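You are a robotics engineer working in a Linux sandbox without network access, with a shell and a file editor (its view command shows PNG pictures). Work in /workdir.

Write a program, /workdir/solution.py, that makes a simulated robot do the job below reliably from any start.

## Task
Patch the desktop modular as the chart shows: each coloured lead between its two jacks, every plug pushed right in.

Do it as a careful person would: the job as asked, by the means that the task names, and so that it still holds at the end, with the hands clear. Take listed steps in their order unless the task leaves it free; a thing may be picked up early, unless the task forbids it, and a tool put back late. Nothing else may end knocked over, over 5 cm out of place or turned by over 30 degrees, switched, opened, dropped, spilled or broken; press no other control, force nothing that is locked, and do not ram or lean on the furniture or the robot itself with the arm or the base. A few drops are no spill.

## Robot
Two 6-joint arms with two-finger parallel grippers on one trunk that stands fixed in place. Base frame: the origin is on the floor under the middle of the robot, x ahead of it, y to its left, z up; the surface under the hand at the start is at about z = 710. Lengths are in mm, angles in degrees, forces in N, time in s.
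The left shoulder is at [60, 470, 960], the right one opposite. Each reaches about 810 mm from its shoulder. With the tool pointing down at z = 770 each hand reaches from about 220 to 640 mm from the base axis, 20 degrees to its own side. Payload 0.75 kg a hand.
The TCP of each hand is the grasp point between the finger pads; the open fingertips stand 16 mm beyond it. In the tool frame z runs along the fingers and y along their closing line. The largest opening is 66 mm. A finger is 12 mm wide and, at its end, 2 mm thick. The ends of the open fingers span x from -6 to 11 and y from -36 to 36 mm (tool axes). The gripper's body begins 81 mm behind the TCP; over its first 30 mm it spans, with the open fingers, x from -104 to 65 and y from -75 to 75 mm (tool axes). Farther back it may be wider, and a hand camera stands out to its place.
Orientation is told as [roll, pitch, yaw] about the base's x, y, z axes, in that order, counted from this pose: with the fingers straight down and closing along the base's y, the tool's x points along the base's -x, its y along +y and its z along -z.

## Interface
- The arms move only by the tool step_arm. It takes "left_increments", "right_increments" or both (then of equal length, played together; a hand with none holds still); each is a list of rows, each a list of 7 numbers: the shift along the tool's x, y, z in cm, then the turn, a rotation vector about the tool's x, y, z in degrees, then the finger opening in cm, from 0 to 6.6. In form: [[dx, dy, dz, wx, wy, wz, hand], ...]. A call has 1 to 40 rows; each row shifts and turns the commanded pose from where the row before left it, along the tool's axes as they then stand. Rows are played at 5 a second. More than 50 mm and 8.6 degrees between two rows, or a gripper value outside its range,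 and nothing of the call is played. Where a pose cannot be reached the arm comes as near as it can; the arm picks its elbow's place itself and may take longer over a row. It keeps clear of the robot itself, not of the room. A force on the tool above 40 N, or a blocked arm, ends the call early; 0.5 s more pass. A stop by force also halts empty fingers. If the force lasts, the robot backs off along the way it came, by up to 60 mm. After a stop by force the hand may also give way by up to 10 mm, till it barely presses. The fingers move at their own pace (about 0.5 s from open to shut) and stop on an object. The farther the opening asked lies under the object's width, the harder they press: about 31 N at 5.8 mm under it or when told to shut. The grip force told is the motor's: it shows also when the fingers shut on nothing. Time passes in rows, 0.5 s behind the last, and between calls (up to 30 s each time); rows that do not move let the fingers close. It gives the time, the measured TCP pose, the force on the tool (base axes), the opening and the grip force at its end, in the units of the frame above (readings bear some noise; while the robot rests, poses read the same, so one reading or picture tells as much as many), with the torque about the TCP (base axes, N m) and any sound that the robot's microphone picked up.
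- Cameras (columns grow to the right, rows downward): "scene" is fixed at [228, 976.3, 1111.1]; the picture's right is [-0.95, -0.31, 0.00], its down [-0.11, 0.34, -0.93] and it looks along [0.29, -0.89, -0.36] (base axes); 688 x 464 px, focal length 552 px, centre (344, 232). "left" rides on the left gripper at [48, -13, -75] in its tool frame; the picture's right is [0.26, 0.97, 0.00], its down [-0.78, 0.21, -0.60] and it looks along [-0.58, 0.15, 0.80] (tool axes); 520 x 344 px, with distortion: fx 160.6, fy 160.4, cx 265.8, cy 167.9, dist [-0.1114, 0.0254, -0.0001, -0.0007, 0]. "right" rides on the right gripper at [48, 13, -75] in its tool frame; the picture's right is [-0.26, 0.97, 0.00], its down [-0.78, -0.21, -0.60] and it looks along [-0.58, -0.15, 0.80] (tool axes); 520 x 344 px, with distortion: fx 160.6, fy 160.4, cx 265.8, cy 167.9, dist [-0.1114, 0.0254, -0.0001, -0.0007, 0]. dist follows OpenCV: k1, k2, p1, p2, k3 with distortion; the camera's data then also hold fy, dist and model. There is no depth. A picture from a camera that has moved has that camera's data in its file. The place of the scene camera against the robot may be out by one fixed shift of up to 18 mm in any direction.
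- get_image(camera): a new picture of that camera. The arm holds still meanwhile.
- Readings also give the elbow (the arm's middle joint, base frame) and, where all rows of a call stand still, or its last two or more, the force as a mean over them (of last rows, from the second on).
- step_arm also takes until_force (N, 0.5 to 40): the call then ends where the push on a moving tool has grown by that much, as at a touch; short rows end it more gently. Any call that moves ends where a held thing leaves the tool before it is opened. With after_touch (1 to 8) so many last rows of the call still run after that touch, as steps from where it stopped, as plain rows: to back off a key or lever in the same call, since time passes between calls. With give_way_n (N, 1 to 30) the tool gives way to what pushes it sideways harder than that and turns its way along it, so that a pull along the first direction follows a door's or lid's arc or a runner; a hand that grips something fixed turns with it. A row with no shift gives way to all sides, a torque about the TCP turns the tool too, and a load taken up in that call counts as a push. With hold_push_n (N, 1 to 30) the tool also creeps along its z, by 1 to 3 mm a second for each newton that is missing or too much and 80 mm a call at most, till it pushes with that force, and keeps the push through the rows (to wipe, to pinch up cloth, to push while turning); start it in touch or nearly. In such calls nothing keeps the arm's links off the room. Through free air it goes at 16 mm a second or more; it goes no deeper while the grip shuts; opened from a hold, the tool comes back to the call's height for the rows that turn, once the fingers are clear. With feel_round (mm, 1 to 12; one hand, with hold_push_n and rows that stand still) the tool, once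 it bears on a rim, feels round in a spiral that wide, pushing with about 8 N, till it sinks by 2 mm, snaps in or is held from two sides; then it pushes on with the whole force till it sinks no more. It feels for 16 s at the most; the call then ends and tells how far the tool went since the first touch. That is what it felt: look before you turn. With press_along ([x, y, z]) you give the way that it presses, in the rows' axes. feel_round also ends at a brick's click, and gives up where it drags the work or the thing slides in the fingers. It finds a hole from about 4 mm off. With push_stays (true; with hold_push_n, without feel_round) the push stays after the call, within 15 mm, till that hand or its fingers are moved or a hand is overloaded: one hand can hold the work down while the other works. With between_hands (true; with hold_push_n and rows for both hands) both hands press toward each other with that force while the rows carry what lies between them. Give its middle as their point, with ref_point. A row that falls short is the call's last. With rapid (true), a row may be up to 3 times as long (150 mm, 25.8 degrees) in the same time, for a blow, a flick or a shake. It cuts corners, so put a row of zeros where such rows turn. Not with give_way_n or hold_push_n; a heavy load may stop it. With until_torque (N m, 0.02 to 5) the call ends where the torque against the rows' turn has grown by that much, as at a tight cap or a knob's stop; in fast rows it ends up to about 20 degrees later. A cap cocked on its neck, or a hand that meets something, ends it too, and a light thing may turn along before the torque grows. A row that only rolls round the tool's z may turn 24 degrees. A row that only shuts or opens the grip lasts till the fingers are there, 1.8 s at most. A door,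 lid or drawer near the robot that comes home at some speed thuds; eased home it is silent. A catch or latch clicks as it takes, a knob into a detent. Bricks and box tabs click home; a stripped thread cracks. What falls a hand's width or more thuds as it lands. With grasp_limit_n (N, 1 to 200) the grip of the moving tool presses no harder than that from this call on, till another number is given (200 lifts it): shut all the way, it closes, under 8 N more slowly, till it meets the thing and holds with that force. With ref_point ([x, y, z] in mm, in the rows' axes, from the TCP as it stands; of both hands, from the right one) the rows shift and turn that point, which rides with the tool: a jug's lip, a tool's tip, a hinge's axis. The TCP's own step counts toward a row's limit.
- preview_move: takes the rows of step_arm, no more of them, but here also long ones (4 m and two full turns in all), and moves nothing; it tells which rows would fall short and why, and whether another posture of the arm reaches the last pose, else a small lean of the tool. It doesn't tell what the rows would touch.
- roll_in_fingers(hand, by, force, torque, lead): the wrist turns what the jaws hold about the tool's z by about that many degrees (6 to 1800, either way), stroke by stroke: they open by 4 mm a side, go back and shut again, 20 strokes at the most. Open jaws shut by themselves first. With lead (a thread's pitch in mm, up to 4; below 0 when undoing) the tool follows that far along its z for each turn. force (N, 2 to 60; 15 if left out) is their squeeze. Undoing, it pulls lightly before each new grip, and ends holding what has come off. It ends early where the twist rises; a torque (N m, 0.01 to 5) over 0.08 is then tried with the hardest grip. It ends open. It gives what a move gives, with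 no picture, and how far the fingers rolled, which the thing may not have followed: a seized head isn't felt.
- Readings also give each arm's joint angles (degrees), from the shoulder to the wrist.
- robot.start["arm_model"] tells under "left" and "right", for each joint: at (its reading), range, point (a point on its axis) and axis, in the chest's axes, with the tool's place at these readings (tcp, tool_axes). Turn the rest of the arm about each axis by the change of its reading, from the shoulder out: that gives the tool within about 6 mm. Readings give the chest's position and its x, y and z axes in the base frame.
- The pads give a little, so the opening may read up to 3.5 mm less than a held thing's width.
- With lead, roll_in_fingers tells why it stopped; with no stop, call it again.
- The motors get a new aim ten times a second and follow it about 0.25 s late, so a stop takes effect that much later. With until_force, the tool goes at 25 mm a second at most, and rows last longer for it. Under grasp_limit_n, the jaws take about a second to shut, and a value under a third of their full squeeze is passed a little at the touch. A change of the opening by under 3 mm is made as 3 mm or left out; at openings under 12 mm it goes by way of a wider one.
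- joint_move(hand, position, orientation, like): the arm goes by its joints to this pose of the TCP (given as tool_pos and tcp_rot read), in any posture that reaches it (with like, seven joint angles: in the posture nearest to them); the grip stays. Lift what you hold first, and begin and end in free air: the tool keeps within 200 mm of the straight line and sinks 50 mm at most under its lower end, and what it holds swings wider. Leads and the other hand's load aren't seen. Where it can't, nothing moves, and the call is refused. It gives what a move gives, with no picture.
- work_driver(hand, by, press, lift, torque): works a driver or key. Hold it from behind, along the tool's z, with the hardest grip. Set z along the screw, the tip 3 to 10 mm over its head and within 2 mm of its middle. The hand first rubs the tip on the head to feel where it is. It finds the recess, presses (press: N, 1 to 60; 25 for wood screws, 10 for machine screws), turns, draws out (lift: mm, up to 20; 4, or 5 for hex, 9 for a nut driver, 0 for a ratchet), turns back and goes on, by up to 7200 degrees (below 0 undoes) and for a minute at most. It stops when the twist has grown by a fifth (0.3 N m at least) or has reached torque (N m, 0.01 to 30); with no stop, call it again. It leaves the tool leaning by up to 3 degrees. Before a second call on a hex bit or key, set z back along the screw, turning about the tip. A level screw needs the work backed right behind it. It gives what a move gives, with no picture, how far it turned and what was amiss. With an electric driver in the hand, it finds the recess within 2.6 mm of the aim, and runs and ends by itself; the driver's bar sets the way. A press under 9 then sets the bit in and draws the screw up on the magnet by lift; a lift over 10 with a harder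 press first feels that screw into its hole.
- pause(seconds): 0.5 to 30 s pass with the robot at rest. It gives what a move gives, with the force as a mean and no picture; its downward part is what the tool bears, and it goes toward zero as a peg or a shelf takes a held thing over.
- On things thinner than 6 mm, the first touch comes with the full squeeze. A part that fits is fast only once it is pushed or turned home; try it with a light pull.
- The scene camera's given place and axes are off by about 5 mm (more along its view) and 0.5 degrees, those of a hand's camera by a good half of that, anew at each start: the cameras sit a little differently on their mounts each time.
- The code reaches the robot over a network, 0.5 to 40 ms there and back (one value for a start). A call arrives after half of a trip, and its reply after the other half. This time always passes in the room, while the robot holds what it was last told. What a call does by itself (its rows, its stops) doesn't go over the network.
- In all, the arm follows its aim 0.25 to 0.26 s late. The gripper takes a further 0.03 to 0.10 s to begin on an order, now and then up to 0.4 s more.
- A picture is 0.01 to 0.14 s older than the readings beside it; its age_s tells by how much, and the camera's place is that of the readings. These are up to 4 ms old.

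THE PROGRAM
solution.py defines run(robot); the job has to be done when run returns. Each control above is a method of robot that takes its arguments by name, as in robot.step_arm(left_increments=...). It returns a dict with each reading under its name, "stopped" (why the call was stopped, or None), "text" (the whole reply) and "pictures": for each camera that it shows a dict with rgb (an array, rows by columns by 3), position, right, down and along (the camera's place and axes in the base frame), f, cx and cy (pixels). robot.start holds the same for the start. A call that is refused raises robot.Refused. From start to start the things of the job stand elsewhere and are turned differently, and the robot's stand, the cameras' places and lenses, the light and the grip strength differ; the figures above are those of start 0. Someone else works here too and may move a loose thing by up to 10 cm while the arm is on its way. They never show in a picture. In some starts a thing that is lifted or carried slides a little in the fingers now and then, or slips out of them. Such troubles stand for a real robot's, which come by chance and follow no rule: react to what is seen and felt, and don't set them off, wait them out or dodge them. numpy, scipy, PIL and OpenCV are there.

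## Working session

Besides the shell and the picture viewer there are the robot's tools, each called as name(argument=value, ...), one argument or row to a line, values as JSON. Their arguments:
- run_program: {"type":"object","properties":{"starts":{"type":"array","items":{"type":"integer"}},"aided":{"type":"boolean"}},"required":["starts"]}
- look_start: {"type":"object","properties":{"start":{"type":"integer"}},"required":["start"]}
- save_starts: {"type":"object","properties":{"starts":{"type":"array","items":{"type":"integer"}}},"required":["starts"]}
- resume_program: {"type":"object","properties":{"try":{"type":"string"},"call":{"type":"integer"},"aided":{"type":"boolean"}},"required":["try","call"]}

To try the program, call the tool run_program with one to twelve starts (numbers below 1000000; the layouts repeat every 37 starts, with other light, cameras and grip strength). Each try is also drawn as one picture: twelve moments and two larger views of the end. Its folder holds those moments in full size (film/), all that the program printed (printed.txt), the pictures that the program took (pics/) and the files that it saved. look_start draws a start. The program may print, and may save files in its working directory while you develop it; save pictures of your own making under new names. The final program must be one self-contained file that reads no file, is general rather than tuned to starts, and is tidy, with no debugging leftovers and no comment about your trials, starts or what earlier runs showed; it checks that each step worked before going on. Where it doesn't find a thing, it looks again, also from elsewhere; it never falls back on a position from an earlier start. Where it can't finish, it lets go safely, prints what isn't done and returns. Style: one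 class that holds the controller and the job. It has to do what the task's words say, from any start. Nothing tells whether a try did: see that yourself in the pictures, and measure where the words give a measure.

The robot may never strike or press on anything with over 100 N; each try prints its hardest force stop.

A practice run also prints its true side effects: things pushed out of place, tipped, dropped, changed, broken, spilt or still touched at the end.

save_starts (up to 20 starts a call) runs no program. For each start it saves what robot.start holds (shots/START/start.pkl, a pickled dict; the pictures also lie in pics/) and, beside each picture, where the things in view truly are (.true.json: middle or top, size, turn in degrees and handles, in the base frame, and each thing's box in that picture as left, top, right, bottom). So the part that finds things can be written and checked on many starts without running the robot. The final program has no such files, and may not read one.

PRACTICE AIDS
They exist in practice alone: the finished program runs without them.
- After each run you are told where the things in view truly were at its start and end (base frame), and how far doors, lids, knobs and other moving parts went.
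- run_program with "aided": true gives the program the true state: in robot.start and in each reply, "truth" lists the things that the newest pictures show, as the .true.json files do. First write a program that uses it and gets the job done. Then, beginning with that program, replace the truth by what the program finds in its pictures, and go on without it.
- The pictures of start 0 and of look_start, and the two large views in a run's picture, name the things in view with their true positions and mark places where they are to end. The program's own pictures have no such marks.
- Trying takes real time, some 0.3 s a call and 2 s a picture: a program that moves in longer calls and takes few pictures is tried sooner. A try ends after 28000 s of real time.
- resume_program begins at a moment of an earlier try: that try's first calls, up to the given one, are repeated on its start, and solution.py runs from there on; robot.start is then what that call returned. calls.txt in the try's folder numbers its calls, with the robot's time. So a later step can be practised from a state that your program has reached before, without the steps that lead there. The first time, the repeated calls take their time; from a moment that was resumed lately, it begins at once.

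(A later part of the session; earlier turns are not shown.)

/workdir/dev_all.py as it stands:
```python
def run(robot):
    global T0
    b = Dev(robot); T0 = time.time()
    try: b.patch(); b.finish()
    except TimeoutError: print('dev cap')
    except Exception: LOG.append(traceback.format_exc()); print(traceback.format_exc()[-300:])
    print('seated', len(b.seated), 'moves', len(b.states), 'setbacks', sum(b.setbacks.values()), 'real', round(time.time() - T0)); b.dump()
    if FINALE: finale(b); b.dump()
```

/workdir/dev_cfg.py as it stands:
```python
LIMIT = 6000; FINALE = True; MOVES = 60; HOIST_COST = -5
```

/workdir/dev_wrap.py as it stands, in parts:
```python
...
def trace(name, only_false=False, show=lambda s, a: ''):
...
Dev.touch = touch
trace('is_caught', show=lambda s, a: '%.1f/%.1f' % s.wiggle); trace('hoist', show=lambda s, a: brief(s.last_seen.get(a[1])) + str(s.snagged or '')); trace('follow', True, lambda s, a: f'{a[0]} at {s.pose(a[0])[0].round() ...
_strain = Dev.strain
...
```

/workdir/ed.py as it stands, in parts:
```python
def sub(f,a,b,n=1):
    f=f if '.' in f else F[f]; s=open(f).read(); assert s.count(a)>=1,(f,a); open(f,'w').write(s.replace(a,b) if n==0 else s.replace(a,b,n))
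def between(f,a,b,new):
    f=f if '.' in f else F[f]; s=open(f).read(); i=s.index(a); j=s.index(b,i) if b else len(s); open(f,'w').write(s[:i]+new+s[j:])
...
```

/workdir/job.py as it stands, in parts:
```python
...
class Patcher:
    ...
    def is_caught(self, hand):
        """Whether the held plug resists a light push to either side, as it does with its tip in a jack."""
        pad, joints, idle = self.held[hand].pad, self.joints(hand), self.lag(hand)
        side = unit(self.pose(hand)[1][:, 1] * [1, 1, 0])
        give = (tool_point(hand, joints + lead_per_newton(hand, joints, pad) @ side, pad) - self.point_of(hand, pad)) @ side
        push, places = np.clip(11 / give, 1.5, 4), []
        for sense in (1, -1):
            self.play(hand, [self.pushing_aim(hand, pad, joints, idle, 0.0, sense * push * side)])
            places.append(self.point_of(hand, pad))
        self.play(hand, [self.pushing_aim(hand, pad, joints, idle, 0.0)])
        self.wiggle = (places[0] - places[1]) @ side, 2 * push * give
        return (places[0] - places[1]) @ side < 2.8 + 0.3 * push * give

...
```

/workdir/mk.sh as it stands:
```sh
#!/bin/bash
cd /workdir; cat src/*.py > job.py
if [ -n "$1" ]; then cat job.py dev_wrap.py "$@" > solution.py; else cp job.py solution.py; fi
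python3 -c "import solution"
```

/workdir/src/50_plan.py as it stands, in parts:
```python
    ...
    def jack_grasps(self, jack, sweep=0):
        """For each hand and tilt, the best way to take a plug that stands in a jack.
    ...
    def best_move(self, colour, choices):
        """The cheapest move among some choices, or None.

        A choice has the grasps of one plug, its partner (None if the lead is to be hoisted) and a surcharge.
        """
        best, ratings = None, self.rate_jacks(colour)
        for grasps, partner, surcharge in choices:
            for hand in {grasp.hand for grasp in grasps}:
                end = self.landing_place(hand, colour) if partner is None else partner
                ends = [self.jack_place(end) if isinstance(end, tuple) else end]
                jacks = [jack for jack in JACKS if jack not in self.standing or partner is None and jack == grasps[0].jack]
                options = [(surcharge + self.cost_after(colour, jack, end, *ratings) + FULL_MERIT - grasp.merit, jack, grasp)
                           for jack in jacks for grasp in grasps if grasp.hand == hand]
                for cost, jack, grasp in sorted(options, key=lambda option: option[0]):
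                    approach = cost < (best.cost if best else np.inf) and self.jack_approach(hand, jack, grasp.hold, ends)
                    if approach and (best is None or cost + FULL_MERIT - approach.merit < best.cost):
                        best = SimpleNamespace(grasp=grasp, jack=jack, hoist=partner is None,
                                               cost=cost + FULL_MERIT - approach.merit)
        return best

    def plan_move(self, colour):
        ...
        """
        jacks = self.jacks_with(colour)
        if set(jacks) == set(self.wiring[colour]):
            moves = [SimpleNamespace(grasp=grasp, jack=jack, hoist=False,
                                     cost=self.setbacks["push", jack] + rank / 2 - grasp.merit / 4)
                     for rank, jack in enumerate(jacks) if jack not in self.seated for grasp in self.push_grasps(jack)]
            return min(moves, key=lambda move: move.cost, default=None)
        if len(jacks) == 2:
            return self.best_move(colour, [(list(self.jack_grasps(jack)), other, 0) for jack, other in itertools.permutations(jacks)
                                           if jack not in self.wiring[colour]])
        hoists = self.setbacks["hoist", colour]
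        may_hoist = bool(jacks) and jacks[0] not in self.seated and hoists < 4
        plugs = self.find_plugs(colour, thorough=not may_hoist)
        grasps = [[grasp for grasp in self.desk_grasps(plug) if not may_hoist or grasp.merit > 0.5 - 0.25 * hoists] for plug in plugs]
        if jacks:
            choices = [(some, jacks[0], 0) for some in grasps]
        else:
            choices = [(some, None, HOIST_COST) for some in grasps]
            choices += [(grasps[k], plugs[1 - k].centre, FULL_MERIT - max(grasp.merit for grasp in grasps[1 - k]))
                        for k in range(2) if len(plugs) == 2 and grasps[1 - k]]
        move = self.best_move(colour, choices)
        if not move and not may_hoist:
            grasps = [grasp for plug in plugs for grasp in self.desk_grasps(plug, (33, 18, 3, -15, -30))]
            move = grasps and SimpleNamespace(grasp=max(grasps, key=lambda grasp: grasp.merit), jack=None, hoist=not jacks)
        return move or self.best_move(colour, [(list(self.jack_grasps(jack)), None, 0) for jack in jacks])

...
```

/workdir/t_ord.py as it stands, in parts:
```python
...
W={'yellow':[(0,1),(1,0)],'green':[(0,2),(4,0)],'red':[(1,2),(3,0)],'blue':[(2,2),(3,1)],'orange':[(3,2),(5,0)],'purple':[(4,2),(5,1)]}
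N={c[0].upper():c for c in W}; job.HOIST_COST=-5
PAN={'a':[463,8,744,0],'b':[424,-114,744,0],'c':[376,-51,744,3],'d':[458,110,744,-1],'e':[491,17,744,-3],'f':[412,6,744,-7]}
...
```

```bash
cd /workdir && grep -n "HOIST_COST\|wiggle\|surcharge" src/*.py && cat ed.py && python3 - <<'E'
from ed import *
sub('plan','''        A choice has the grasps of one plug, its partner (None if the lead is to be hoisted) and a surcharge.
''','''        A choice has the grasps of one plug and its partner, or None for that if the lead is to be hoisted.
''')
sub('plan','for grasps, partner, surcharge in choices:','for grasps, partner in choices:')
sub('plan','options = [(surcharge + self.cost_after','options = [(self.cost_after')
sub('plan','[(list(self.jack_grasps(jack)), other, 0) for','[(list(self.jack_grasps(jack)), other) for')
between('plan','''        if jacks:
            choices = [(some, jacks[0], 0)''','''        if not move and not may_hoist:''','''        move = self.best_move(colour, [(some, jacks[0] if jacks else None) for some in grasps])
''')
sub('plan','[(list(self.jack_grasps(jack)), None, 0) for jack in jacks]','[(list(self.jack_grasps(jack)), None) for jack in jacks]')
sub('job','''        self.wiggle = (places[0] - places[1]) @ side, 2 * push * give
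''','')
E
sed -n '/def plan_move/,/def spare_jacks/p' src/50_plan.py; cat src/20_vision.py
```

```text
src/20_vision.py:32:HOIST_COST = 0.5
src/50_plan.py:235:        A choice has the grasps of one plug, its partner (None if the lead is to be hoisted) and a surcharge.
src/50_plan.py:238:        for grasps, partner, surcharge in choices:
src/50_plan.py:243:                options = [(surcharge + self.cost_after(colour, jack, end, *ratings) + FULL_MERIT - grasp.merit, jack, grasp)
src/50_plan.py:274:            choices = [(some, None, HOIST_COST) for some in grasps]
src/60_job.py:231:        self.wiggle = (places[0] - places[1]) @ side, 2 * push * give
def sub(f,a,b,n=1):
    f=f if '.' in f else F[f]; s=open(f).read(); assert s.count(a)>=1,(f,a); open(f,'w').write(s.replace(a,b) if n==0 else s.replace(a,b,n))
def between(f,a,b,new):
    f=f if '.' in f else F[f]; s=open(f).read(); i=s.index(a); j=s.index(b,i) if b else len(s); open(f,'w').write(s[:i]+new+s[j:])
F={'head':'src/10_head.py','vis':'src/20_vision.py','cls':'src/30_class.py','plugs':'src/40_plugs.py','plan':'src/50_plan.py','job':'src/60_job.py'}
    def plan_move(self, colour):
        """The best next move for a lead: a grasp, the jack to take the plug to, and whether to hoist the lead on the way.

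        No plug is pushed home while the other end is loose: by a plug that just stands, the lead can still be hoisted.
        The plug that has stood longer is pushed first, since it may have been pulled out meanwhile.
        """
        jacks = self.jacks_with(colour)
        if set(jacks) == set(self.wiring[colour]):
            moves = [SimpleNamespace(grasp=grasp, jack=jack, hoist=False,
                                     cost=self.setbacks["push", jack] + rank / 2 - grasp.merit / 4)
                     for rank, jack in enumerate(jacks) if jack not in self.seated for grasp in self.push_grasps(jack)]
            return min(moves, key=lambda move: move.cost, default=None)
        if len(jacks) == 2:
            return self.best_move(colour, [(list(self.jack_grasps(jack)), other) for jack, other in itertools.permutations(jacks)
                                           if jack not in self.wiring[colour]])
        hoists = self.setbacks["hoist", colour]
        may_hoist = bool(jacks) and jacks[0] not in self.seated and hoists < 4
        plugs = self.find_plugs(colour, thorough=not may_hoist)
        grasps = [[grasp for grasp in self.desk_grasps(plug) if not may_hoist or grasp.merit > 0.5 - 0.25 * hoists] for plug in plugs]
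        move = self.best_move(colour, [(some, jacks[0] if jacks else None) for some in grasps])
        if not move and not may_hoist:
            grasps = [grasp for plug in plugs for grasp in self.desk_grasps(plug, (33, 18, 3, -15, -30))]
            move = grasps and SimpleNamespace(grasp=max(grasps, key=lambda grasp: grasp.merit), jack=None, hoist=not jacks)
        return move or self.best_move(colour, [(list(self.jack_grasps(jack)), None) for jack in jacks])

    def spare_jacks(self, hand, colour, source):

# The chart leans back on its stand and draws the panel at full size. In its own frame
# x runs up the sheet from the desk, y to the left and z out of the sheet.
CHART_LEAN = 30.0
CHART_DOTS = np.concatenate([JACK_PLACES, KNOB_PLACES * [0.955, 1, 1]]) * 0.99 + [140, 0, 0]
CHART_LOW, CHART_HIGH = np.array([0.0, -211.0, -200.0]), np.array([304.0, 211.0, 0.0])

# Colours as (log red - log green, log blue - log green) against white.
COLOURS = {"yellow": (0.12, -0.64), "orange": (0.49, -0.45), "red": (0.66, -0.12),
           "purple": (0.27, 0.46), "blue": (-0.24, 0.36), "green": (-0.36, -0.35)}
WOOD = np.array([0.26, -0.38])

# A plug, along its axis from its middle toward its tip.
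PLUG_BACK, BARREL_BACK, BARREL_MIDDLE, PLUG_TIP = -41.0, -29.0, -13.5, 40.0
BARREL_RADIUS = 7.0
GRIP_AT = -19.0
PLUG_OPENING = 26.0
FINGERTIP = np.array([7.0, 0.0, 16.0])
PLUG_POINTS = np.arange(-40, 41, 10.0)
# How deep the tip is in a jack when the plug just stands in it, and when it is home.
STANDING, HOME = 12.0, 30.0
# How far apart a lead's plugs may be, and how near its loose end is dragged when the other end goes to a jack.
LEAD_SPAN, LEAD_DRAG = 275.0, 210.0
# The way of a hand that sets a hanging lead down, from the place where its free end is to land.
HOIST_WAY = np.array([[80, 0, 500], [75, 0, 420], [10, 5, 340], [-80, 15, 260], [-160, 20, 190]], float)
# From where the fingers come, in turn, to sweep a cable from under a plug.
SWEEP_SIDES = (160, 225, 125, 190)
# How clearly a picture has to show a plug in a jack for its depth to be trusted.
CLEAR = 0.65
# The merit of a grasp or an approach with nothing in its way.
FULL_MERIT = 1.6
HOIST_COST = 0.5


def tint(rgb):
    logs = np.log(rgb + 10)
    return np.stack([logs[..., 0] - logs[..., 1], logs[..., 2] - logs[..., 1]], -1)


def colour_map(tints, colour, wood=None):
    """From 0 to 1, how much tints are a lead's colour rather than another's, grey or wood."""
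    wanted = np.array(COLOURS[colour])
    rivals = [np.array(value) for name, value in COLOURS.items() if name != colour] + [np.zeros(2)]
    ramps = [1.2 * ((tints - rival) @ (wanted - rival)) / np.sum((wanted - rival) ** 2) for rival in rivals]
    for rival in () if wood is None else (wood, 1.4 * wood):
        gap = max(length(wanted - rival), 0.15)
        ramps.append(((tints - rival) @ unit(wanted - rival) - 0.015) / (gap * np.clip(2 * gap, 0.55, 0.85)))
    return np.clip(np.min(ramps, axis=0), 0, 1).astype(np.float32)


def plug_template():
    """Sample points on and beside a plug, as (along, across, toward the camera), and their groups."""
    def on(along, radius, across):
        return [(s, x * radius, radius * np.sqrt(1 - x * x)) for s in along for x in across]

    def beside(along, across):
        return [(s, x * side, 0) for s in along for x in across for side in (-1, 1)]

    barrel, shaft = np.linspace(-27.5, 0.5, 8), np.linspace(15, 38, 6)
    groups = {"barrel": on(barrel, 7, (-0.8, -0.4, 0, 0.4, 0.8)), "by barrel": beside(barrel, (8.5, 11)),
              "relief": on((-39, -36, -33, -31), 4, (-0.5, 0, 0.5)), "by relief": beside((-39, -36), (6.5, 9)),
              "cable": on((-44, -48, -52), 2.5, (-0.4, 0.4)), "by cable": beside((-46, -51), (5.5,)),
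              "collar": on((4, 7, 10), 5, (-0.6, 0, 0.6)),
              "shaft": on(shaft, 3.2, (-0.5, 0, 0.5)), "by shaft": beside(shaft, (5.5, 7.5)) + on((43, 46), 2, (-0.5, 0.5))}
    members = np.repeat(np.eye(len(groups)), [len(group) for group in groups.values()], axis=0)
    return list(groups), np.concatenate(list(groups.values())), members / members.sum(0)


PARTS, TEMPLATE, PART_MEANS = plug_template()


def plug_outline():
    """Pairs of points just inside and just outside a plug's edges, with the weights of their paint and their metal."""
    pairs = []
    for along, radius, weights in ((np.linspace(-9, 0, 5), 7.0, (0.2, 0)), ((4.5, 7, 9.5), 5.7, (0, 0.1)),
                                   (np.linspace(18, 36, 7), 2.9, (0, 0.2))):
        pairs += [((s, side * (radius - 0.9), 0), (s, side * (radius + 0.9), 0), np.array(weights) / 2 / len(along))
                  for s in along for side in (-1, 1)]
    for x in np.linspace(-0.6, 0.6, 5):
        rim = 7 * x, 7 * np.sqrt(1 - x * x)
        pairs += [((0.9, *rim), (2.7, *rim), (0.25 / 5, 0)), ((38.6 - x * x, 2.2 * x, 2.4), (41.0 - x * x, 2.2 * x, 2.4), (0, 0.25 / 5))]
    return [np.array(column, float) for column in zip(*pairs)]


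INSIDE, OUTSIDE, EDGE_WEIGHTS = plug_outline()
PAINTED = np.array([(s, x, np.sqrt(49 - x * x)) for s in np.linspace(-27, 0.5, 12) for x in (-3.5, 0, 3.5)])
UNPAINTED = np.array([(s, x, 6) for s in (4, 6, 8) for x in (-3, 0, 3)] + [(s, 0, 1) for s in (-38, -40)]
                     + [(s, x, 0) for s in (-9, -4) for x in (-8.5, 8.5)], float)
METAL = np.array([(s, x, 2.5) for s in np.linspace(6, 38, 17) for x in (-1, 1)])
BEYOND = np.array([(s, x, 2.5) for s in np.linspace(41.5, 50, 5) for x in (-1, 1)])


def on_plugs(view, centres, axes, points):
    """Pixels of points given as (along, across, toward the camera), for many plug poses."""
    across = unit(np.cross(axes, centres - view.position))
    return project(view, centres[:, None] + points @ np.stack([axes, across, np.cross(axes, across)], 1))


def near_plug_evidence(view, centres, axes):
    """For a plug close to the camera and above wood: how well its paint, its metal and its outline are seen."""
    painted, unpainted, metal, beyond = (pick_up(view.cues, on_plugs(view, centres, axes, points)).mean(1)
                                         for points in (PAINTED, UNPAINTED, METAL, BEYOND))
    inside, outside = (pick_up(view.contrasts, on_plugs(view, centres, axes, points)) for points in (INSIDE, OUTSIDE))
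    return (painted[:, 1] - unpainted[:, 1], metal[:, 2] - 0.5 * beyond[:, 2],
            np.sum(np.tanh(1.5 * (inside - outside)) * EDGE_WEIGHTS, axis=(1, 2)))


def sample_plug(view, centres, axes):
    """For many plug poses: by part, how much of it is in sight and the mean of each of the picture's cues."""
    values = pick_up(view.cues, on_plugs(view, centres, axes, TEMPLATE))
    sight = values[..., 0] @ PART_MEANS
    means = [(values[..., k] * values[..., 0]) @ PART_MEANS / (sight + 1e-3) for k in range(1, values.shape[-1])]
    return [dict(zip(PARTS, table.T)) for table in [sight] + means]


def loose_plug_evidence(view, centres, axes):
    """How well a picture shows a painted barrel, a dark relief and a bare shaft, and how much of them it sees."""
    sight, paint, grey, light = sample_plug(view, centres, axes)

    def seen(*parts):
        return np.minimum(2.5 * np.min([sight[part] for part in parts], axis=0), 1)

    barrel = paint["barrel"] - 0.8 * paint["by barrel"] - 0.4 * paint["collar"] - 0.3 * paint["shaft"]
    darker = 0.6 * light["barrel"] + 0.4 * np.minimum(light["by relief"], light["barrel"] + 0.4) - light["relief"]
    relief = np.tanh(darker / 0.6) + 0.6 * paint["cable"] - 0.9 * paint["by cable"] - 0.3 * paint["relief"]
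    metal = (0.35 * grey["collar"] + 0.65 * grey["shaft"] - grey["by shaft"]
             + 0.5 * grey["by shaft"] * np.tanh((light["shaft"] - light["by shaft"]) / 0.4))
    return (barrel * seen("barrel", "by barrel"), relief * seen("barrel", "relief", "by relief"),
            metal * seen("collar", "shaft", "by shaft"), seen("barrel", "by barrel"))


def loose_plug_score(views, centres, axes):
    barrel, relief, metal, seen = np.sum([loose_plug_evidence(view, centres, axes) for view in views], axis=0)
    return (barrel + 0.4 * relief + 0.5 * metal) / np.maximum(seen, 0.5 * len(views) + 0.5)


def climb(score, start, spread, rounds=7, tries=160):
    """Maximise a score of many parameter sets by sampling ever closer around the best."""
    draws = np.random.default_rng(0).standard_normal((rounds, tries, len(start)))
    draws[:, 0] = 0
    best, spread = np.array(start, float), np.array(spread, float)
    for draw in draws:
        values = best + draw * spread
        scores = score(values)
        leaders = values[np.argsort(-scores)[:tries // 10]]
        best, spread = leaders[:4].mean(0), 0.35 * spread + 0.65 * leaders.std(0)
    return best, float(score(best[None])[0])


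def direction(yaw, pitch):
    yaw, pitch = np.radians(yaw), np.radians(pitch)
    return np.stack([np.cos(yaw) * np.cos(pitch), np.sin(yaw) * np.cos(pitch), np.sin(pitch) + 0 * yaw], -1)


# Sideways forces, in a narrowing spiral, that free a plug which sticks in its jack.
ROCKING = np.linspace(5, 0.5, 14)[:, None] * direction(50.0 * np.arange(14), 0.0)


def hold_axes(axis, outward, tilt):
    """Tool axes for holding a plug from the outward side, with the hand leaning toward its cable by a tilt."""
    sin, cos = np.sin(np.radians(tilt)), np.cos(np.radians(tilt))
    x, z = cos * axis + sin * outward, sin * axis - cos * outward
    return np.column_stack([x, np.cross(z, x), z])


def hold_at(centre, axis):
    """How a plug with about this centre and axis in the tool's frame lies between the fingers."""
    tilt = np.degrees(np.arctan2(axis[2], axis[0]))
    centre, axis = centre * [1, 0, 1], direction(0.0, tilt)
    return SimpleNamespace(pad=centre + GRIP_AT * axis, axis=axis, centre=centre, values=np.array([tilt, 0.0, 0, 0, 0]),
                           paint=1.0, edges=1.0)


def make_hold(tilt, standing):
    """How a plug is to lie in the tool's frame when it is taken off the desk, or out of a jack."""
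    reach = 8.0 if standing else 16 - (6.5 - 6 * np.sin(np.radians(abs(tilt)))) / np.cos(np.radians(tilt))
    axis = direction(0.0, tilt)
    return hold_at(reach * UP - GRIP_AT * axis, axis)


def is_firm(hold):
    """Whether a hold is good enough to put the plug in a jack with."""
    return 8 < hold.values[0] < 64 and -11 < hold.values[1] < 7 and hold.paint > 0.2 and hold.edges > 0.5
```

```bash
cd /workdir && python3 - <<'E'
from ed import *
sub('vis','HOIST_COST = 0.5\n','')
sub('dev_wrap.py',"trace('is_caught', show=lambda s, a: '%.1f/%.1f' % s.wiggle)","trace('is_caught')")
sub('t_ord.py',"; job.HOIST_COST=-5","")
E
echo 'LIMIT = 6000; FINALE = True; MOVES = 60' > dev_cfg.py
./mk.sh && python3 t_ord.py a YRBOGP -v && ./mk.sh dev_cfg.py dev_all.py
```

```text
a Y lH>01@180(1.6) l>10@200(1.4) p01l180(1.6) p10l190(1.4) | R rH>50@180(1.6) r>30@190(1.5) r>12@210(1.3) p30r260(1.5) p12l180(1.6) | B lH>02@180(1.6) l>22@180(1.6) l>31@180(0.8) p22l180(1.6) p31r200(1.5) | O lH>02@180(1.6) l>32@170(1.4) l>42@150(1.2) r>50@250(1.5) p32r180(1.6) p50r250(1.5) | G rH>52@180(1.6) r>42@180(1.6) r>40@270(0.6) l>02@180(1.6) p40r190(1.5) p02l180(1.6) | P rH>51@180(1.6) r>42@180(1.6) p51r250(1.4) p42r180(1.6)
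YRBOGP [24.5] mean [2.7 4.  4.4 5.2 5.7 2.5] 24.5
```

run_program(
  starts=[168,169,172,173,174,176,177,178,179,180,181,183],
  aided=true,
)

```text
start 168: the program ran to its end; ended at 2866 s after 1918 calls; force stops 3, the hardest at 40 N; side effects: none; picture: runs/035_start168/film.png
truly, at the start (base frame, mm): blue patch lead middle [320.0, 498.0, 713.0]; blue patch plug middle [463.0, 460.0, 717.0], turned -113.0 degrees; blue patch plug middle [447.0, 423.0, 717.0], turned -113.0 degrees; orange patch lead middle [509.0, 305.0, 713.0]; orange patch plug middle [635.0, 307.0, 717.0], turned -68.0 degrees; orange patch plug middle [649.0, 270.0, 717.0], turned -68.0 degrees; yellow patch lead middle [346.0, 275.0, 713.0]; yellow patch plug middle [492.0, 295.0, 717.0], turned -90.0 degrees; yellow patch plug middle [493.0, 255.0, 717.0], turned -90.0 degrees; purple patch lead middle [375.0, -275.0, 713.0]; purple patch plug middle [519.0, -238.0, 717.0], turned -83.0 degrees; purple patch plug middle [524.0, -278.0, 717.0], turned -83.0 degrees; green patch lead middle [433.0, -339.0, 713.0]; green patch plug middle [581.0, -324.0, 717.0], turned -90.0 degrees; green patch plug middle [578.0, -364.0, 717.0], turned -92.0 degrees; red patch lead middle [332.0, -428.0, 715.0]
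truly, at the end (base frame, mm): blue patch lead middle [459.0, 2.0, 784.0]; blue patch plug middle [425.0, -28.0, 754.0], turned 143.0 degrees; blue patch plug middle [374.0, 27.0, 754.0], turned 90.0 degrees; orange patch lead middle [399.0, 233.0, 759.0]; orange patch plug middle [449.0, 101.0, 756.0], turned 130.0 degrees; orange patch plug middle [329.0, 411.0, 718.0], turned -133.0 degrees; yellow patch lead middle [450.0, 101.0, 781.0]; yellow patch plug middle [398.0, 156.0, 754.0], turned 112.0 degrees; yellow patch plug middle [305.0, 97.0, 733.0], turned 145.0 degrees; purple patch lead middle [472.0, -68.0, 827.0]; purple patch plug middle [392.0, -95.0, 754.0], turned -129.0 degrees; purple patch plug middle [442.0, -151.0, 754.0], turned 92.0 degrees; green patch lead middle [439.0, 50.0, 795.0]; green patch plug middle [357.0, 150.0, 754.0], turned 111.0 degrees; green patch plug middle [475.0, -83.0, 754.0], turned 140.0 degrees; red patch lead middle [361.0, 56.0, 819.0]
dev cap
seated 10 moves 61 setbacks 152.0 real 5481
TRUE OK 7 of 12

start 169: the program ran to its end; ended at 1673 s after 1179 calls; force stops 0; side effects: none; picture: runs/035_start169/film.png
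truly, at the start (base frame, mm): blue patch lead middle [589.0, 522.0, 713.0]; blue patch plug middle [723.0, 459.0, 717.0], turned -123.0 degrees; blue patch plug middle [701.0, 425.0, 717.0], turned -123.0 degrees; orange patch lead middle [332.0, 415.0, 713.0]; orange patch plug middle [480.0, 404.0, 717.0], turned -102.0 degrees; orange patch plug middle [472.0, 365.0, 717.0], turned -102.0 degrees; yellow patch lead middle [506.0, 280.0, 713.0]; yellow patch plug middle [648.0, 310.0, 717.0], turned -79.0 degrees; yellow patch plug middle [656.0, 270.0, 717.0], turned -79.0 degrees; purple patch lead middle [382.0, -212.0, 713.0]; purple patch plug middle [529.0, -190.0, 717.0], turned -89.0 degrees; purple patch plug middle [529.0, -230.0, 717.0], turned -89.0 degrees; green patch lead middle [428.0, -301.0, 713.0]; green patch plug middle [572.0, -264.0, 717.0], turned -84.0 degrees; green patch plug middle [576.0, -304.0, 717.0], turned -84.0 degrees; red patch lead middle [558.0, -409.0, 713.0]
truly, at the end (base frame, mm): blue patch lead middle [446.0, 99.0, 780.0]; blue patch plug middle [418.0, 22.0, 754.0], turned -179.0 degrees; blue patch plug middle [374.0, 82.0, 754.0], turned 146.0 degrees; orange patch lead middle [482.0, -15.0, 799.0]; orange patch plug middle [376.0, 20.0, 754.0], turned 126.0 degrees; orange patch plug middle [464.0, -101.0, 754.0], turned -174.0 degrees; yellow patch lead middle [390.0, 134.0, 777.0]; yellow patch plug middle [411.0, 208.0, 754.0], turned 113.0 degrees; yellow patch plug middle [456.0, 147.0, 754.0], turned -38.0 degrees; purple patch lead middle [460.0, -24.0, 834.0]; purple patch plug middle [378.0, -41.0, 754.0], turned -164.0 degrees; purple patch plug middle [422.0, -102.0, 754.0], turned 88.0 degrees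; green patch lead middle [430.0, 96.0, 809.0]; green patch plug middle [462.0, -39.0, 754.0], turned -128.0 degrees; green patch plug middle [369.0, 206.0, 754.0], turned -85.0 degrees; red patch lead middle [381.0, 118.0, 785.0]
truly, parts that move: amplifier gain knob turns from 0 (shut) to 270 (open) degrees: 135 at the start, 135 to 135 on the way, 135 at the end; envelope decay knob turns from 0 (shut) to 270 (open) degrees: 135 at the start, 135 to 135 on the way, 135 at the end; filter colour knob turns from 0 (shut) to 270 (open) degrees: 135 at the start, 135 to 135 on the way, 135 at the end; fan speed dial turns from 0 (shut) to 150 (open) degrees: 0 at the start, 0 to 0 on the way, 0 at the end; recording sign switch turns from 0 (shut) to 38 (open) degrees: -0 at the start, -0 to -0 on the way, -0 at the end; wobbler rate knob turns from 0 (shut) to 270 (open) degrees: 135 at the start, 135 to 135 on the way, 135 at the end; oscillator tune knob turns from 0 (shut) to 270 (open) degrees: 135 at the start, 135 to 135 on the way, 135 at the end; sequencer tempo knob turns from 0 (shut) to 270 (open) degrees: 135 at the start, 135 to 135 on the way, 135 at the end
All leads are patched.
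seated 12 moves 32 setbacks 12.0 real 3132
TRUE OK 10 of 12

start 172: the program ran to its end; ended at 2721 s after 1792 calls; force stops 8, the hardest at 43 N; side effects: none; picture: runs/035_start172/film.png
truly, at the start (base frame, mm): blue patch lead middle [534.0, 602.0, 713.0]; blue patch plug middle [674.0, 554.0, 717.0], turned -116.0 degrees; blue patch plug middle [657.0, 519.0, 717.0], turned -116.0 degrees; orange patch lead middle [363.0, 508.0, 713.0]; orange patch plug middle [511.0, 513.0, 717.0], turned -96.0 degrees; orange patch plug middle [507.0, 473.0, 717.0], turned -96.0 degrees; yellow patch lead middle [481.0, 351.0, 713.0]; yellow patch plug middle [618.0, 403.0, 717.0], turned -73.0 degrees; yellow patch plug middle [630.0, 365.0, 717.0], turned -73.0 degrees; purple patch lead middle [411.0, -161.0, 713.0]; purple patch plug middle [557.0, -137.0, 717.0], turned -89.0 degrees; purple patch plug middle [558.0, -177.0, 717.0], turned -89.0 degrees; green patch lead middle [538.0, -180.0, 714.0]; green patch plug middle [684.0, -156.0, 717.0], turned -88.0 degrees; green patch plug middle [685.0, -196.0, 717.0], turned -88.0 degrees; red patch lead middle [336.0, -387.0, 713.0]
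truly, at the end (base frame, mm): blue patch lead middle [417.0, 111.0, 769.0]; blue patch plug middle [422.0, 70.0, 754.0], turned 150.0 degrees; blue patch plug middle [384.0, 134.0, 754.0], turned -61.0 degrees; orange patch lead middle [432.0, 51.0, 780.0]; orange patch plug middle [456.0, -56.0, 754.0], turned 97.0 degrees; orange patch plug middle [380.0, 72.0, 754.0], turned -49.0 degrees; yellow patch lead middle [458.0, 241.0, 765.0]; yellow patch plug middle [433.0, 256.0, 754.0], turned 57.0 degrees; yellow patch plug middle [471.0, 191.0, 754.0], turned -47.0 degrees; purple patch lead middle [454.0, 30.0, 824.0]; purple patch plug middle [376.0, 10.0, 754.0], turned -98.0 degrees; purple patch plug middle [415.0, -54.0, 754.0], turned 92.0 degrees; green patch lead middle [426.0, 162.0, 785.0]; green patch plug middle [460.0, 6.0, 754.0], turned -148.0 degrees; green patch plug middle [391.0, 258.0, 754.0], turned 60.0 degrees; red patch lead middle [440.0, 162.0, 780.0]
All leads are patched.
seated 12 moves 49 setbacks 53.5 real 5731
TRUE OK 10 of 12

start 173: the program ran to its end; ended at 2404 s after 1619 calls; force stops 0; side effects: none; picture: runs/035_start173/film.png
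truly, at the start (base frame, mm): blue patch lead middle [510.0, 308.0, 713.0]; blue patch plug middle [656.0, 331.0, 717.0], turned -89.0 degrees; blue patch plug middle [657.0, 291.0, 717.0], turned -89.0 degrees; orange patch lead middle [340.0, 368.0, 713.0]; orange patch plug middle [487.0, 355.0, 717.0], turned -103.0 degrees; orange patch plug middle [478.0, 316.0, 717.0], turned -103.0 degrees; yellow patch lead middle [437.0, 236.0, 713.0]; yellow patch plug middle [586.0, 235.0, 717.0], turned -98.0 degrees; yellow patch plug middle [580.0, 196.0, 717.0], turned -98.0 degrees; purple patch lead middle [370.0, -254.0, 713.0]; purple patch plug middle [516.0, -231.0, 717.0], turned -89.0 degrees; purple patch plug middle [517.0, -271.0, 717.0], turned -89.0 degrees; green patch lead middle [286.0, -373.0, 713.0]; green patch plug middle [420.0, -308.0, 717.0], turned -72.0 degrees; green patch plug middle [432.0, -345.0, 717.0], turned -74.0 degrees; red patch lead middle [418.0, -382.0, 713.0]
truly, at the end (base frame, mm): blue patch lead middle [290.0, -58.0, 777.0]; blue patch plug middle [346.0, -31.0, 754.0], turned 86.0 degrees; blue patch plug middle [299.0, 27.0, 754.0], turned -177.0 degrees; orange patch lead middle [394.0, -51.0, 782.0]; orange patch plug middle [304.0, -35.0, 754.0], turned 110.0 degrees; orange patch plug middle [400.0, -150.0, 754.0], turned 139.0 degrees; yellow patch lead middle [364.0, 142.0, 765.0]; yellow patch plug middle [329.0, 154.0, 754.0], turned 141.0 degrees; yellow patch plug middle [377.0, 97.0, 754.0], turned 5.0 degrees; purple patch lead middle [340.0, -56.0, 797.0]; purple patch plug middle [310.0, -96.0, 754.0], turned -42.0 degrees; purple patch plug middle [358.0, -154.0, 754.0], turned 101.0 degrees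; green patch lead middle [347.0, 53.0, 781.0]; green patch plug middle [394.0, -88.0, 754.0], turned -2.0 degrees; green patch plug middle [287.0, 150.0, 754.0], turned 110.0 degrees; red patch lead middle [371.0, 16.0, 786.0]
truly, parts that move: sequencer tempo knob turns from 0 (shut) to 270 (open) degrees: 135 at the start, 135 to 135 on the way, 135 at the end; wobbler rate knob turns from 0 (shut) to 270 (open) degrees: 135 at the start, 135 to 135 on the way, 135 at the end; oscillator tune knob turns from 0 (shut) to 270 (open) degrees: 135 at the start, 135 to 135 on the way, 135 at the end
All leads are patched.
seated 12 moves 41 setbacks 50.5 real 4616
TRUE OK 10 of 12

start 174: the program ran to its end; ended at 2330 s after 1624 calls; force stops 2, the hardest at 40 N; side effects: none; picture: runs/035_start174/film.png
truly, at the start (base frame, mm): blue patch lead middle [359.0, 522.0, 713.0]; blue patch plug middle [503.0, 557.0, 717.0], turned -84.0 degrees; blue patch plug middle [507.0, 517.0, 717.0], turned -84.0 degrees; orange patch lead middle [470.0, 430.0, 713.0]; orange patch plug middle [615.0, 458.0, 717.0], turned -87.0 degrees; orange patch plug middle [617.0, 418.0, 717.0], turned -87.0 degrees; yellow patch lead middle [402.0, 350.0, 713.0]; yellow patch plug middle [548.0, 377.0, 717.0], turned -87.0 degrees; yellow patch plug middle [550.0, 337.0, 717.0], turned -87.0 degrees; purple patch lead middle [331.0, -168.0, 713.0]; purple patch plug middle [476.0, -139.0, 717.0], turned -87.0 degrees; purple patch plug middle [479.0, -179.0, 717.0], turned -87.0 degrees; green patch lead middle [374.0, -236.0, 713.0]; green patch plug middle [521.0, -218.0, 717.0], turned -91.0 degrees; green patch plug middle [521.0, -258.0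, 717.0], turned -91.0 degrees; red patch lead middle [504.0, -323.0, 713.0]
truly, at the end (base frame, mm): blue patch lead middle [436.0, 137.0, 795.0]; blue patch plug middle [397.0, 64.0, 754.0], turned -179.0 degrees; blue patch plug middle [352.0, 123.0, 754.0], turned -84.0 degrees; orange patch lead middle [428.0, -25.0, 792.0]; orange patch plug middle [446.0, -58.0, 754.0], turned 107.0 degrees; orange patch plug middle [355.0, 61.0, 754.0], turned -77.0 degrees; yellow patch lead middle [415.0, 235.0, 767.0]; yellow patch plug middle [386.0, 249.0, 754.0], turned 75.0 degrees; yellow patch plug middle [432.0, 190.0, 754.0], turned -32.0 degrees; purple patch lead middle [440.0, 21.0, 829.0]; purple patch plug middle [359.0, -1.0, 754.0], turned -158.0 degrees; purple patch plug middle [404.0, -60.0, 754.0], turned 99.0 degrees; green patch lead middle [434.0, 137.0, 809.0]; green patch plug middle [344.0, 247.0, 754.0], turned 25.0 degrees; green patch plug middle [443.0, 4.0, 754.0], turned 98.0 degrees; red patch lead middle [430.0, 131.0, 784.0]
All leads are patched.
seated 12 moves 41 setbacks 30.5 real 4468
TRUE OK 10 of 12

start 176: the program ran to its end; ended at 2549 s after 1775 calls; force stops 4, the hardest at 53 N; side effects: none; picture: runs/035_start176/film.png
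truly, at the start (base frame, mm): blue patch lead middle [513.0, 469.0, 713.0]; blue patch plug middle [659.0, 498.0, 717.0], turned -86.0 degrees; blue patch plug middle [661.0, 458.0, 717.0], turned -86.0 degrees; orange patch lead middle [532.0, 361.0, 713.0]; orange patch plug middle [671.0, 411.0, 717.0], turned -76.0 degrees; orange patch plug middle [681.0, 372.0, 717.0], turned -81.0 degrees; yellow patch lead middle [437.0, 292.0, 713.0]; yellow patch plug middle [585.0, 303.0, 717.0], turned -89.0 degrees; yellow patch plug middle [583.0, 288.0, 717.0], turned -86.0 degrees; purple patch lead middle [453.0, -179.0, 713.0]; purple patch plug middle [603.0, -184.0, 717.0], turned -108.0 degrees; purple patch plug middle [591.0, -223.0, 717.0], turned -108.0 degrees; green patch lead middle [359.0, -275.0, 715.0]; green patch plug middle [507.0, -264.0, 717.0], turned -94.0 degrees; green patch plug middle [503.0, -323.0, 717.0], turned -106.0 degrees; red patch lead middle [480.0, -312.0, 713.0]
truly, at the end (base frame, mm): blue patch lead middle [360.0, 85.0, 763.0]; blue patch plug middle [368.0, 87.0, 754.0], turned 147.0 degrees; blue patch plug middle [407.0, 23.0, 754.0], turned 1.0 degrees; orange patch lead middle [436.0, -44.0, 797.0]; orange patch plug middle [365.0, 25.0, 754.0], turned 37.0 degrees; orange patch plug middle [443.0, -102.0, 754.0], turned 123.0 degrees; yellow patch lead middle [442.0, 186.0, 774.0]; yellow patch plug middle [415.0, 209.0, 759.0], turned 79.0 degrees; yellow patch plug middle [454.0, 145.0, 754.0], turned -50.0 degrees; purple patch lead middle [431.0, -68.0, 784.0]; purple patch plug middle [362.0, -37.0, 754.0], turned 143.0 degrees; purple patch plug middle [401.0, -101.0, 754.0], turned 91.0 degrees; green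 patch lead middle [418.0, 111.0, 785.0]; green patch plug middle [446.0, -41.0, 754.0], turned -122.0 degrees; green patch plug middle [373.0, 211.0, 754.0], turned 42.0 degrees; red patch lead middle [411.0, 149.0, 793.0]
All leads are patched.
seated 12 moves 44 setbacks 38.0 real 5425
TRUE OK 9 of 12

start 177: the program ran to its end; ended at 1904 s after 1334 calls; force stops 0; side effects: none; picture: runs/035_start177/film.png
truly, at the start (base frame, mm): blue patch lead middle [420.0, 277.0, 716.0]; blue patch plug middle [536.0, 368.0, 717.0], turned -60.0 degrees; blue patch plug middle [558.0, 334.0, 717.0], turned -58.0 degrees; orange patch lead middle [403.0, 265.0, 714.0]; orange patch plug middle [550.0, 279.0, 717.0], turned -97.0 degrees; orange patch plug middle [548.0, 234.0, 717.0], turned -88.0 degrees; yellow patch lead middle [399.0, 173.0, 713.0]; yellow patch plug middle [547.0, 173.0, 717.0], turned -98.0 degrees; yellow patch plug middle [542.0, 133.0, 717.0], turned -98.0 degrees; purple patch lead middle [463.0, -342.0, 713.0]; purple patch plug middle [612.0, -334.0, 717.0], turned -95.0 degrees; purple patch plug middle [608.0, -374.0, 717.0], turned -95.0 degrees; green patch lead middle [373.0, -447.0, 715.0]; green patch plug middle [525.0, -418.0, 717.0], turned -85.0 degrees; green patch plug middle [511.0, -456.0, 717.0], turned -77.0 degrees; red patch lead middle [450.0, -518.0, 714.0]
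truly, at the end (base frame, mm): blue patch lead middle [504.0, -132.0, 797.0]; blue patch plug middle [463.0, -134.0, 754.0], turned 99.0 degrees; blue patch plug middle [417.0, -75.0, 754.0], turned -74.0 degrees; orange patch lead middle [488.0, -174.0, 788.0]; orange patch plug middle [422.0, -137.0, 754.0], turned 65.0 degrees; orange patch plug middle [514.0, -255.0, 754.0], turned 132.0 degrees; yellow patch lead middle [463.0, 23.0, 771.0]; yellow patch plug middle [450.0, 51.0, 754.0], turned 99.0 degrees; yellow patch plug middle [496.0, -7.0, 754.0], turned -36.0 degrees; purple patch lead middle [451.0, -179.0, 797.0]; purple patch plug middle [426.0, -199.0, 754.0], turned -164.0 degrees; purple patch plug middle [473.0, -258.0, 754.0], turned 62.0 degrees; green patch lead middle [503.0, -57.0, 815.0]; green patch plug middle [510.0, -193.0, 754.0], turned 158.0 degrees; green patch plug middle [408.0, 48.0, 754.0], turned 4.0 degrees; red patch lead middle [510.0, -46.0, 796.0]
All leads are patched.
seated 12 moves 29 setbacks 19.5 real 3913
TRUE OK 10 of 12

start 178: the program ran to its end; ended at 2621 s after 1784 calls; force stops 7, the hardest at 42 N; side effects: none; picture: runs/035_start178/film.png
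truly, at the start (base frame, mm): blue patch lead middle [405.0, 477.0, 713.0]; blue patch plug middle [550.0, 509.0, 717.0], turned -85.0 degrees; blue patch plug middle [553.0, 469.0, 717.0], turned -85.0 degrees; orange patch lead middle [427.0, 350.0, 713.0]; orange patch plug middle [565.0, 406.0, 717.0], turned -72.0 degrees; orange patch plug middle [572.0, 373.0, 717.0], turned -74.0 degrees; yellow patch lead middle [377.0, 268.0, 724.0]; yellow patch plug middle [527.0, 290.0, 717.0], turned 107.0 degrees; yellow patch plug middle [514.0, 264.0, 717.0], turned 78.0 degrees; purple patch lead middle [485.0, -208.0, 714.0]; purple patch plug middle [622.0, -154.0, 717.0], turned -74.0 degrees; purple patch plug middle [633.0, -191.0, 717.0], turned -81.0 degrees; green patch lead middle [443.0, -230.0, 715.0]; green patch plug middle [591.0, -251.0, 717.0], turned -108.0 degrees; green patch plug middle [573.0, -301.0, 717.0], turned -107.0 degrees; red patch lead middle [316.0, -315.0, 713.0]
truly, at the end (base frame, mm): blue patch lead middle [395.0, 196.0, 766.0]; blue patch plug middle [399.0, 193.0, 754.0], turned 54.0 degrees; blue patch plug middle [434.0, 127.0, 754.0], turned 179.0 degrees; orange patch lead middle [426.0, 121.0, 786.0]; orange patch plug middle [469.0, 61.0, 754.0], turned -132.0 degrees; orange patch plug middle [392.0, 131.0, 766.0], turned -24.0 degrees; yellow patch lead middle [476.0, 279.0, 750.0]; yellow patch plug middle [349.0, 197.0, 723.0], turned -44.0 degrees; yellow patch plug middle [587.0, 472.0, 725.0], turned -33.0 degrees; purple patch lead middle [486.0, -172.0, 714.0]; purple patch plug middle [636.0, -157.0, 717.0], turned -88.0 degrees; purple patch plug middle [630.0, -188.0, 717.0], turned -85.0 degrees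; green patch lead middle [497.0, 357.0, 789.0]; green patch plug middle [421.0, 378.0, 771.0], turned 161.0 degrees; green patch plug middle [504.0, 368.0, 772.0], turned -22.0 degrees; red patch lead middle [378.0, 191.0, 768.0]
dev cap
seated 5 moves 46 setbacks 87.5 real 6005
TRUE OK 1 of 12

start 179: the program ran to its end; ended at 2692 s after 1942 calls; force stops 4, the hardest at 40 N; side effects: none; picture: runs/035_start179/film.png
truly, at the start (base frame, mm): blue patch lead middle [507.0, 396.0, 718.0]; blue patch plug middle [644.0, 446.0, 717.0], turned -76.0 degrees; blue patch plug middle [654.0, 408.0, 717.0], turned -76.0 degrees; orange patch lead middle [406.0, 388.0, 713.0]; orange patch plug middle [552.0, 366.0, 717.0], turned -106.0 degrees; orange patch plug middle [541.0, 328.0, 717.0], turned -106.0 degrees; yellow patch lead middle [442.0, 264.0, 713.0]; yellow patch plug middle [589.0, 286.0, 717.0], turned -89.0 degrees; yellow patch plug middle [589.0, 246.0, 717.0], turned -89.0 degrees; purple patch lead middle [426.0, -262.0, 713.0]; purple patch plug middle [570.0, -227.0, 717.0], turned -84.0 degrees; purple patch plug middle [574.0, -267.0, 717.0], turned -84.0 degrees; green patch lead middle [538.0, -383.0, 713.0]; green patch plug middle [661.0, -328.0, 717.0], turned -54.0 degrees; green patch plug middle [684.0, -361.0, 717.0], turned -54.0 degrees; red patch lead middle [419.0, -453.0, 713.0]
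truly, at the end (base frame, mm): blue patch lead middle [494.0, 22.0, 790.0]; blue patch plug middle [429.0, 51.0, 754.0], turned -111.0 degrees; blue patch plug middle [466.0, -14.0, 754.0], turned 81.0 degrees; orange patch lead middle [443.0, -106.0, 774.0]; orange patch plug middle [497.0, -142.0, 754.0], turned 72.0 degrees; orange patch plug middle [424.0, -11.0, 754.0], turned 22.0 degrees; yellow patch lead middle [504.0, 145.0, 770.0]; yellow patch plug middle [482.0, 171.0, 754.0], turned -130.0 degrees; yellow patch plug middle [519.0, 105.0, 754.0], turned 83.0 degrees; purple patch lead middle [497.0, -68.0, 797.0]; purple patch plug middle [419.0, -73.0, 766.0], turned -130.0 degrees; purple patch plug middle [455.0, -138.0, 754.0], turned 48.0 degrees; green patch lead middle [433.0, -74.0, 789.0]; green patch plug middle [461.0, -76.0, 770.0], turned -109.0 degrees; green patch plug middle [502.0, -80.0, 767.0], turned 143.0 degrees; red patch lead middle [456.0, 79.0, 783.0]
dev cap
seated 9 moves 43 setbacks 47.0 real 6046
TRUE OK 7 of 12

start 180: the program ran to its end; ended at 1771 s after 1254 calls; force stops 0; side effects: none; picture: runs/035_start180/film.png
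truly, at the start (base frame, mm): blue patch lead middle [441.0, 333.0, 713.0]; blue patch plug middle [570.0, 396.0, 717.0], turned -63.0 degrees; blue patch plug middle [588.0, 361.0, 717.0], turned -63.0 degrees; orange patch lead middle [317.0, 274.0, 713.0]; orange patch plug middle [464.0, 295.0, 717.0], turned -90.0 degrees; orange patch plug middle [464.0, 255.0, 717.0], turned -90.0 degrees; yellow patch lead middle [383.0, 205.0, 713.0]; yellow patch plug middle [530.0, 225.0, 717.0], turned -90.0 degrees; yellow patch plug middle [530.0, 185.0, 717.0], turned -90.0 degrees; purple patch lead middle [409.0, -324.0, 713.0]; purple patch plug middle [551.0, -283.0, 717.0], turned -82.0 degrees; purple patch plug middle [557.0, -323.0, 717.0], turned -82.0 degrees; green patch lead middle [381.0, -396.0, 713.0]; green patch plug middle [527.0, -370.0, 717.0], turned -88.0 degrees; green patch plug middle [529.0, -410.0, 717.0], turned -88.0 degrees; red patch lead middle [297.0, -545.0, 713.0]
truly, at the end (base frame, mm): blue patch lead middle [447.0, -26.0, 795.0]; blue patch plug middle [395.0, -80.0, 754.0], turned -164.0 degrees; blue patch plug middle [350.0, -20.0, 754.0], turned 154.0 degrees; orange patch lead middle [440.0, -101.0, 795.0]; orange patch plug middle [444.0, -202.0, 754.0], turned 86.0 degrees; orange patch plug middle [354.0, -82.0, 754.0], turned -100.0 degrees; yellow patch lead middle [392.0, 78.0, 772.0]; yellow patch plug middle [386.0, 106.0, 754.0], turned 91.0 degrees; yellow patch plug middle [431.0, 46.0, 754.0], turned -63.0 degrees; purple patch lead middle [384.0, -108.0, 796.0]; purple patch plug middle [357.0, -144.0, 754.0], turned -65.0 degrees; purple patch plug middle [402.0, -204.0, 754.0], turned 86.0 degrees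; green patch lead middle [427.0, -3.0, 818.0]; green patch plug middle [343.0, 103.0, 754.0], turned 113.0 degrees; green patch plug middle [441.0, -140.0, 754.0], turned 55.0 degrees; red patch lead middle [418.0, 26.0, 788.0]
All leads are patched.
seated 12 moves 32 setbacks 18.0 real 3439
TRUE OK 10 of 12

start 181: the program ran to its end; ended at 1728 s after 1178 calls; force stops 1, the hardest at 40 N; side effects: none; picture: runs/035_start181/film.png
truly, at the start (base frame, mm): blue patch lead middle [491.0, 260.0, 715.0]; blue patch plug middle [595.0, 366.0, 717.0], turned -55.0 degrees; blue patch plug middle [619.0, 336.0, 717.0], turned -52.0 degrees; orange patch lead middle [415.0, 207.0, 718.0]; orange patch plug middle [558.0, 247.0, 716.0], turned 105.0 degrees; orange patch plug middle [556.0, 190.0, 719.0], turned 78.0 degrees; yellow patch lead middle [433.0, 155.0, 713.0]; yellow patch plug middle [580.0, 175.0, 717.0], turned -90.0 degrees; yellow patch plug middle [580.0, 135.0, 717.0], turned -90.0 degrees; purple patch lead middle [443.0, -341.0, 713.0]; purple patch plug middle [589.0, -315.0, 717.0], turned -87.0 degrees; purple patch plug middle [591.0, -355.0, 717.0], turned -87.0 degrees; green patch lead middle [539.0, -480.0, 713.0]; green patch plug middle [670.0, -423.0, 717.0], turned -65.0 degrees; green patch plug middle [687.0, -459.0, 717.0], turned -65.0 degrees; red patch lead middle [333.0, -501.0, 713.0]
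truly, at the end (base frame, mm): blue patch lead middle [513.0, -70.0, 787.0]; blue patch plug middle [482.0, -120.0, 754.0], turned 135.0 degrees; blue patch plug middle [440.0, -58.0, 754.0], turned 160.0 degrees; orange patch lead middle [531.0, -215.0, 779.0]; orange patch plug middle [523.0, -244.0, 754.0], turned -57.0 degrees; orange patch plug middle [440.0, -120.0, 754.0], turned -53.0 degrees; yellow patch lead middle [460.0, -10.0, 776.0]; yellow patch plug middle [524.0, 4.0, 754.0], turned 114.0 degrees; yellow patch plug middle [482.0, 66.0, 754.0], turned 59.0 degrees; purple patch lead middle [526.0, -169.0, 819.0]; purple patch plug middle [440.0, -181.0, 754.0], turned -164.0 degrees; purple patch plug middle [481.0, -244.0, 754.0], turned 72.0 degrees; green patch lead middle [467.0, -51.0, 795.0]; green patch plug middle [523.0, -182.0, 754.0], turned -170.0 degrees; green patch plug middle [440.0, 66.0, 754.0], turned 89.0 degrees; red patch lead middle [537.0, -8.0, 789.0]
All leads are patched.
seated 12 moves 34 setbacks 15.0 real 3036
TRUE OK 10 of 12

start 183: the program ran to its end; ended at 2622 s after 1846 calls; force stops 1, the hardest at 40 N; side effects: none; picture: runs/035_start183/film.png
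truly, at the start (base frame, mm): blue patch lead middle [494.0, 269.0, 714.0]; blue patch plug middle [642.0, 252.0, 717.0], turned -104.0 degrees; blue patch plug middle [632.0, 213.0, 717.0], turned -105.0 degrees; orange patch lead middle [387.0, 314.0, 713.0]; orange patch plug middle [535.0, 304.0, 717.0], turned -102.0 degrees; orange patch plug middle [527.0, 264.0, 717.0], turned -102.0 degrees; yellow patch lead middle [366.0, 207.0, 713.0]; yellow patch plug middle [513.0, 225.0, 717.0], turned -91.0 degrees; yellow patch plug middle [513.0, 185.0, 717.0], turned -91.0 degrees; purple patch lead middle [393.0, -320.0, 713.0]; purple patch plug middle [537.0, -279.0, 717.0], turned -82.0 degrees; purple patch plug middle [540.0, -319.0, 717.0], turned -82.0 degrees; green patch lead middle [293.0, -421.0, 714.0]; green patch plug middle [437.0, -392.0, 717.0], turned 105.0 degrees; green patch plug middle [437.0, -414.0, 720.0], turned 89.0 degrees; red patch lead middle [499.0, -427.0, 713.0]
truly, at the end (base frame, mm): blue patch lead middle [323.0, -72.0, 769.0]; blue patch plug middle [345.0, -11.0, 754.0], turned 106.0 degrees; blue patch plug middle [388.0, -72.0, 754.0], turned 138.0 degrees; orange patch lead middle [385.0, -122.0, 779.0]; orange patch plug middle [433.0, -195.0, 754.0], turned -54.0 degrees; orange patch plug middle [346.0, -72.0, 754.0], turned -42.0 degrees; yellow patch lead middle [413.0, 41.0, 775.0]; yellow patch plug middle [385.0, 114.0, 754.0], turned 85.0 degrees; yellow patch plug middle [428.0, 53.0, 754.0], turned -42.0 degrees; purple patch lead middle [405.0, -100.0, 818.0]; purple patch plug middle [348.0, -134.0, 754.0], turned -63.0 degrees; purple patch plug middle [391.0, -195.0, 771.0], turned 107.0 degrees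; green patch lead middle [384.0, -31.0, 798.0]; green patch plug middle [432.0, -133.0, 754.0], turned 149.0 degrees; green patch plug middle [343.0, 114.0, 754.0], turned 102.0 degrees; red patch lead middle [373.0, 12.0, 779.0]
dev cap
seated 10 moves 38 setbacks 45.0 real 6159
TRUE OK 9 of 12
```

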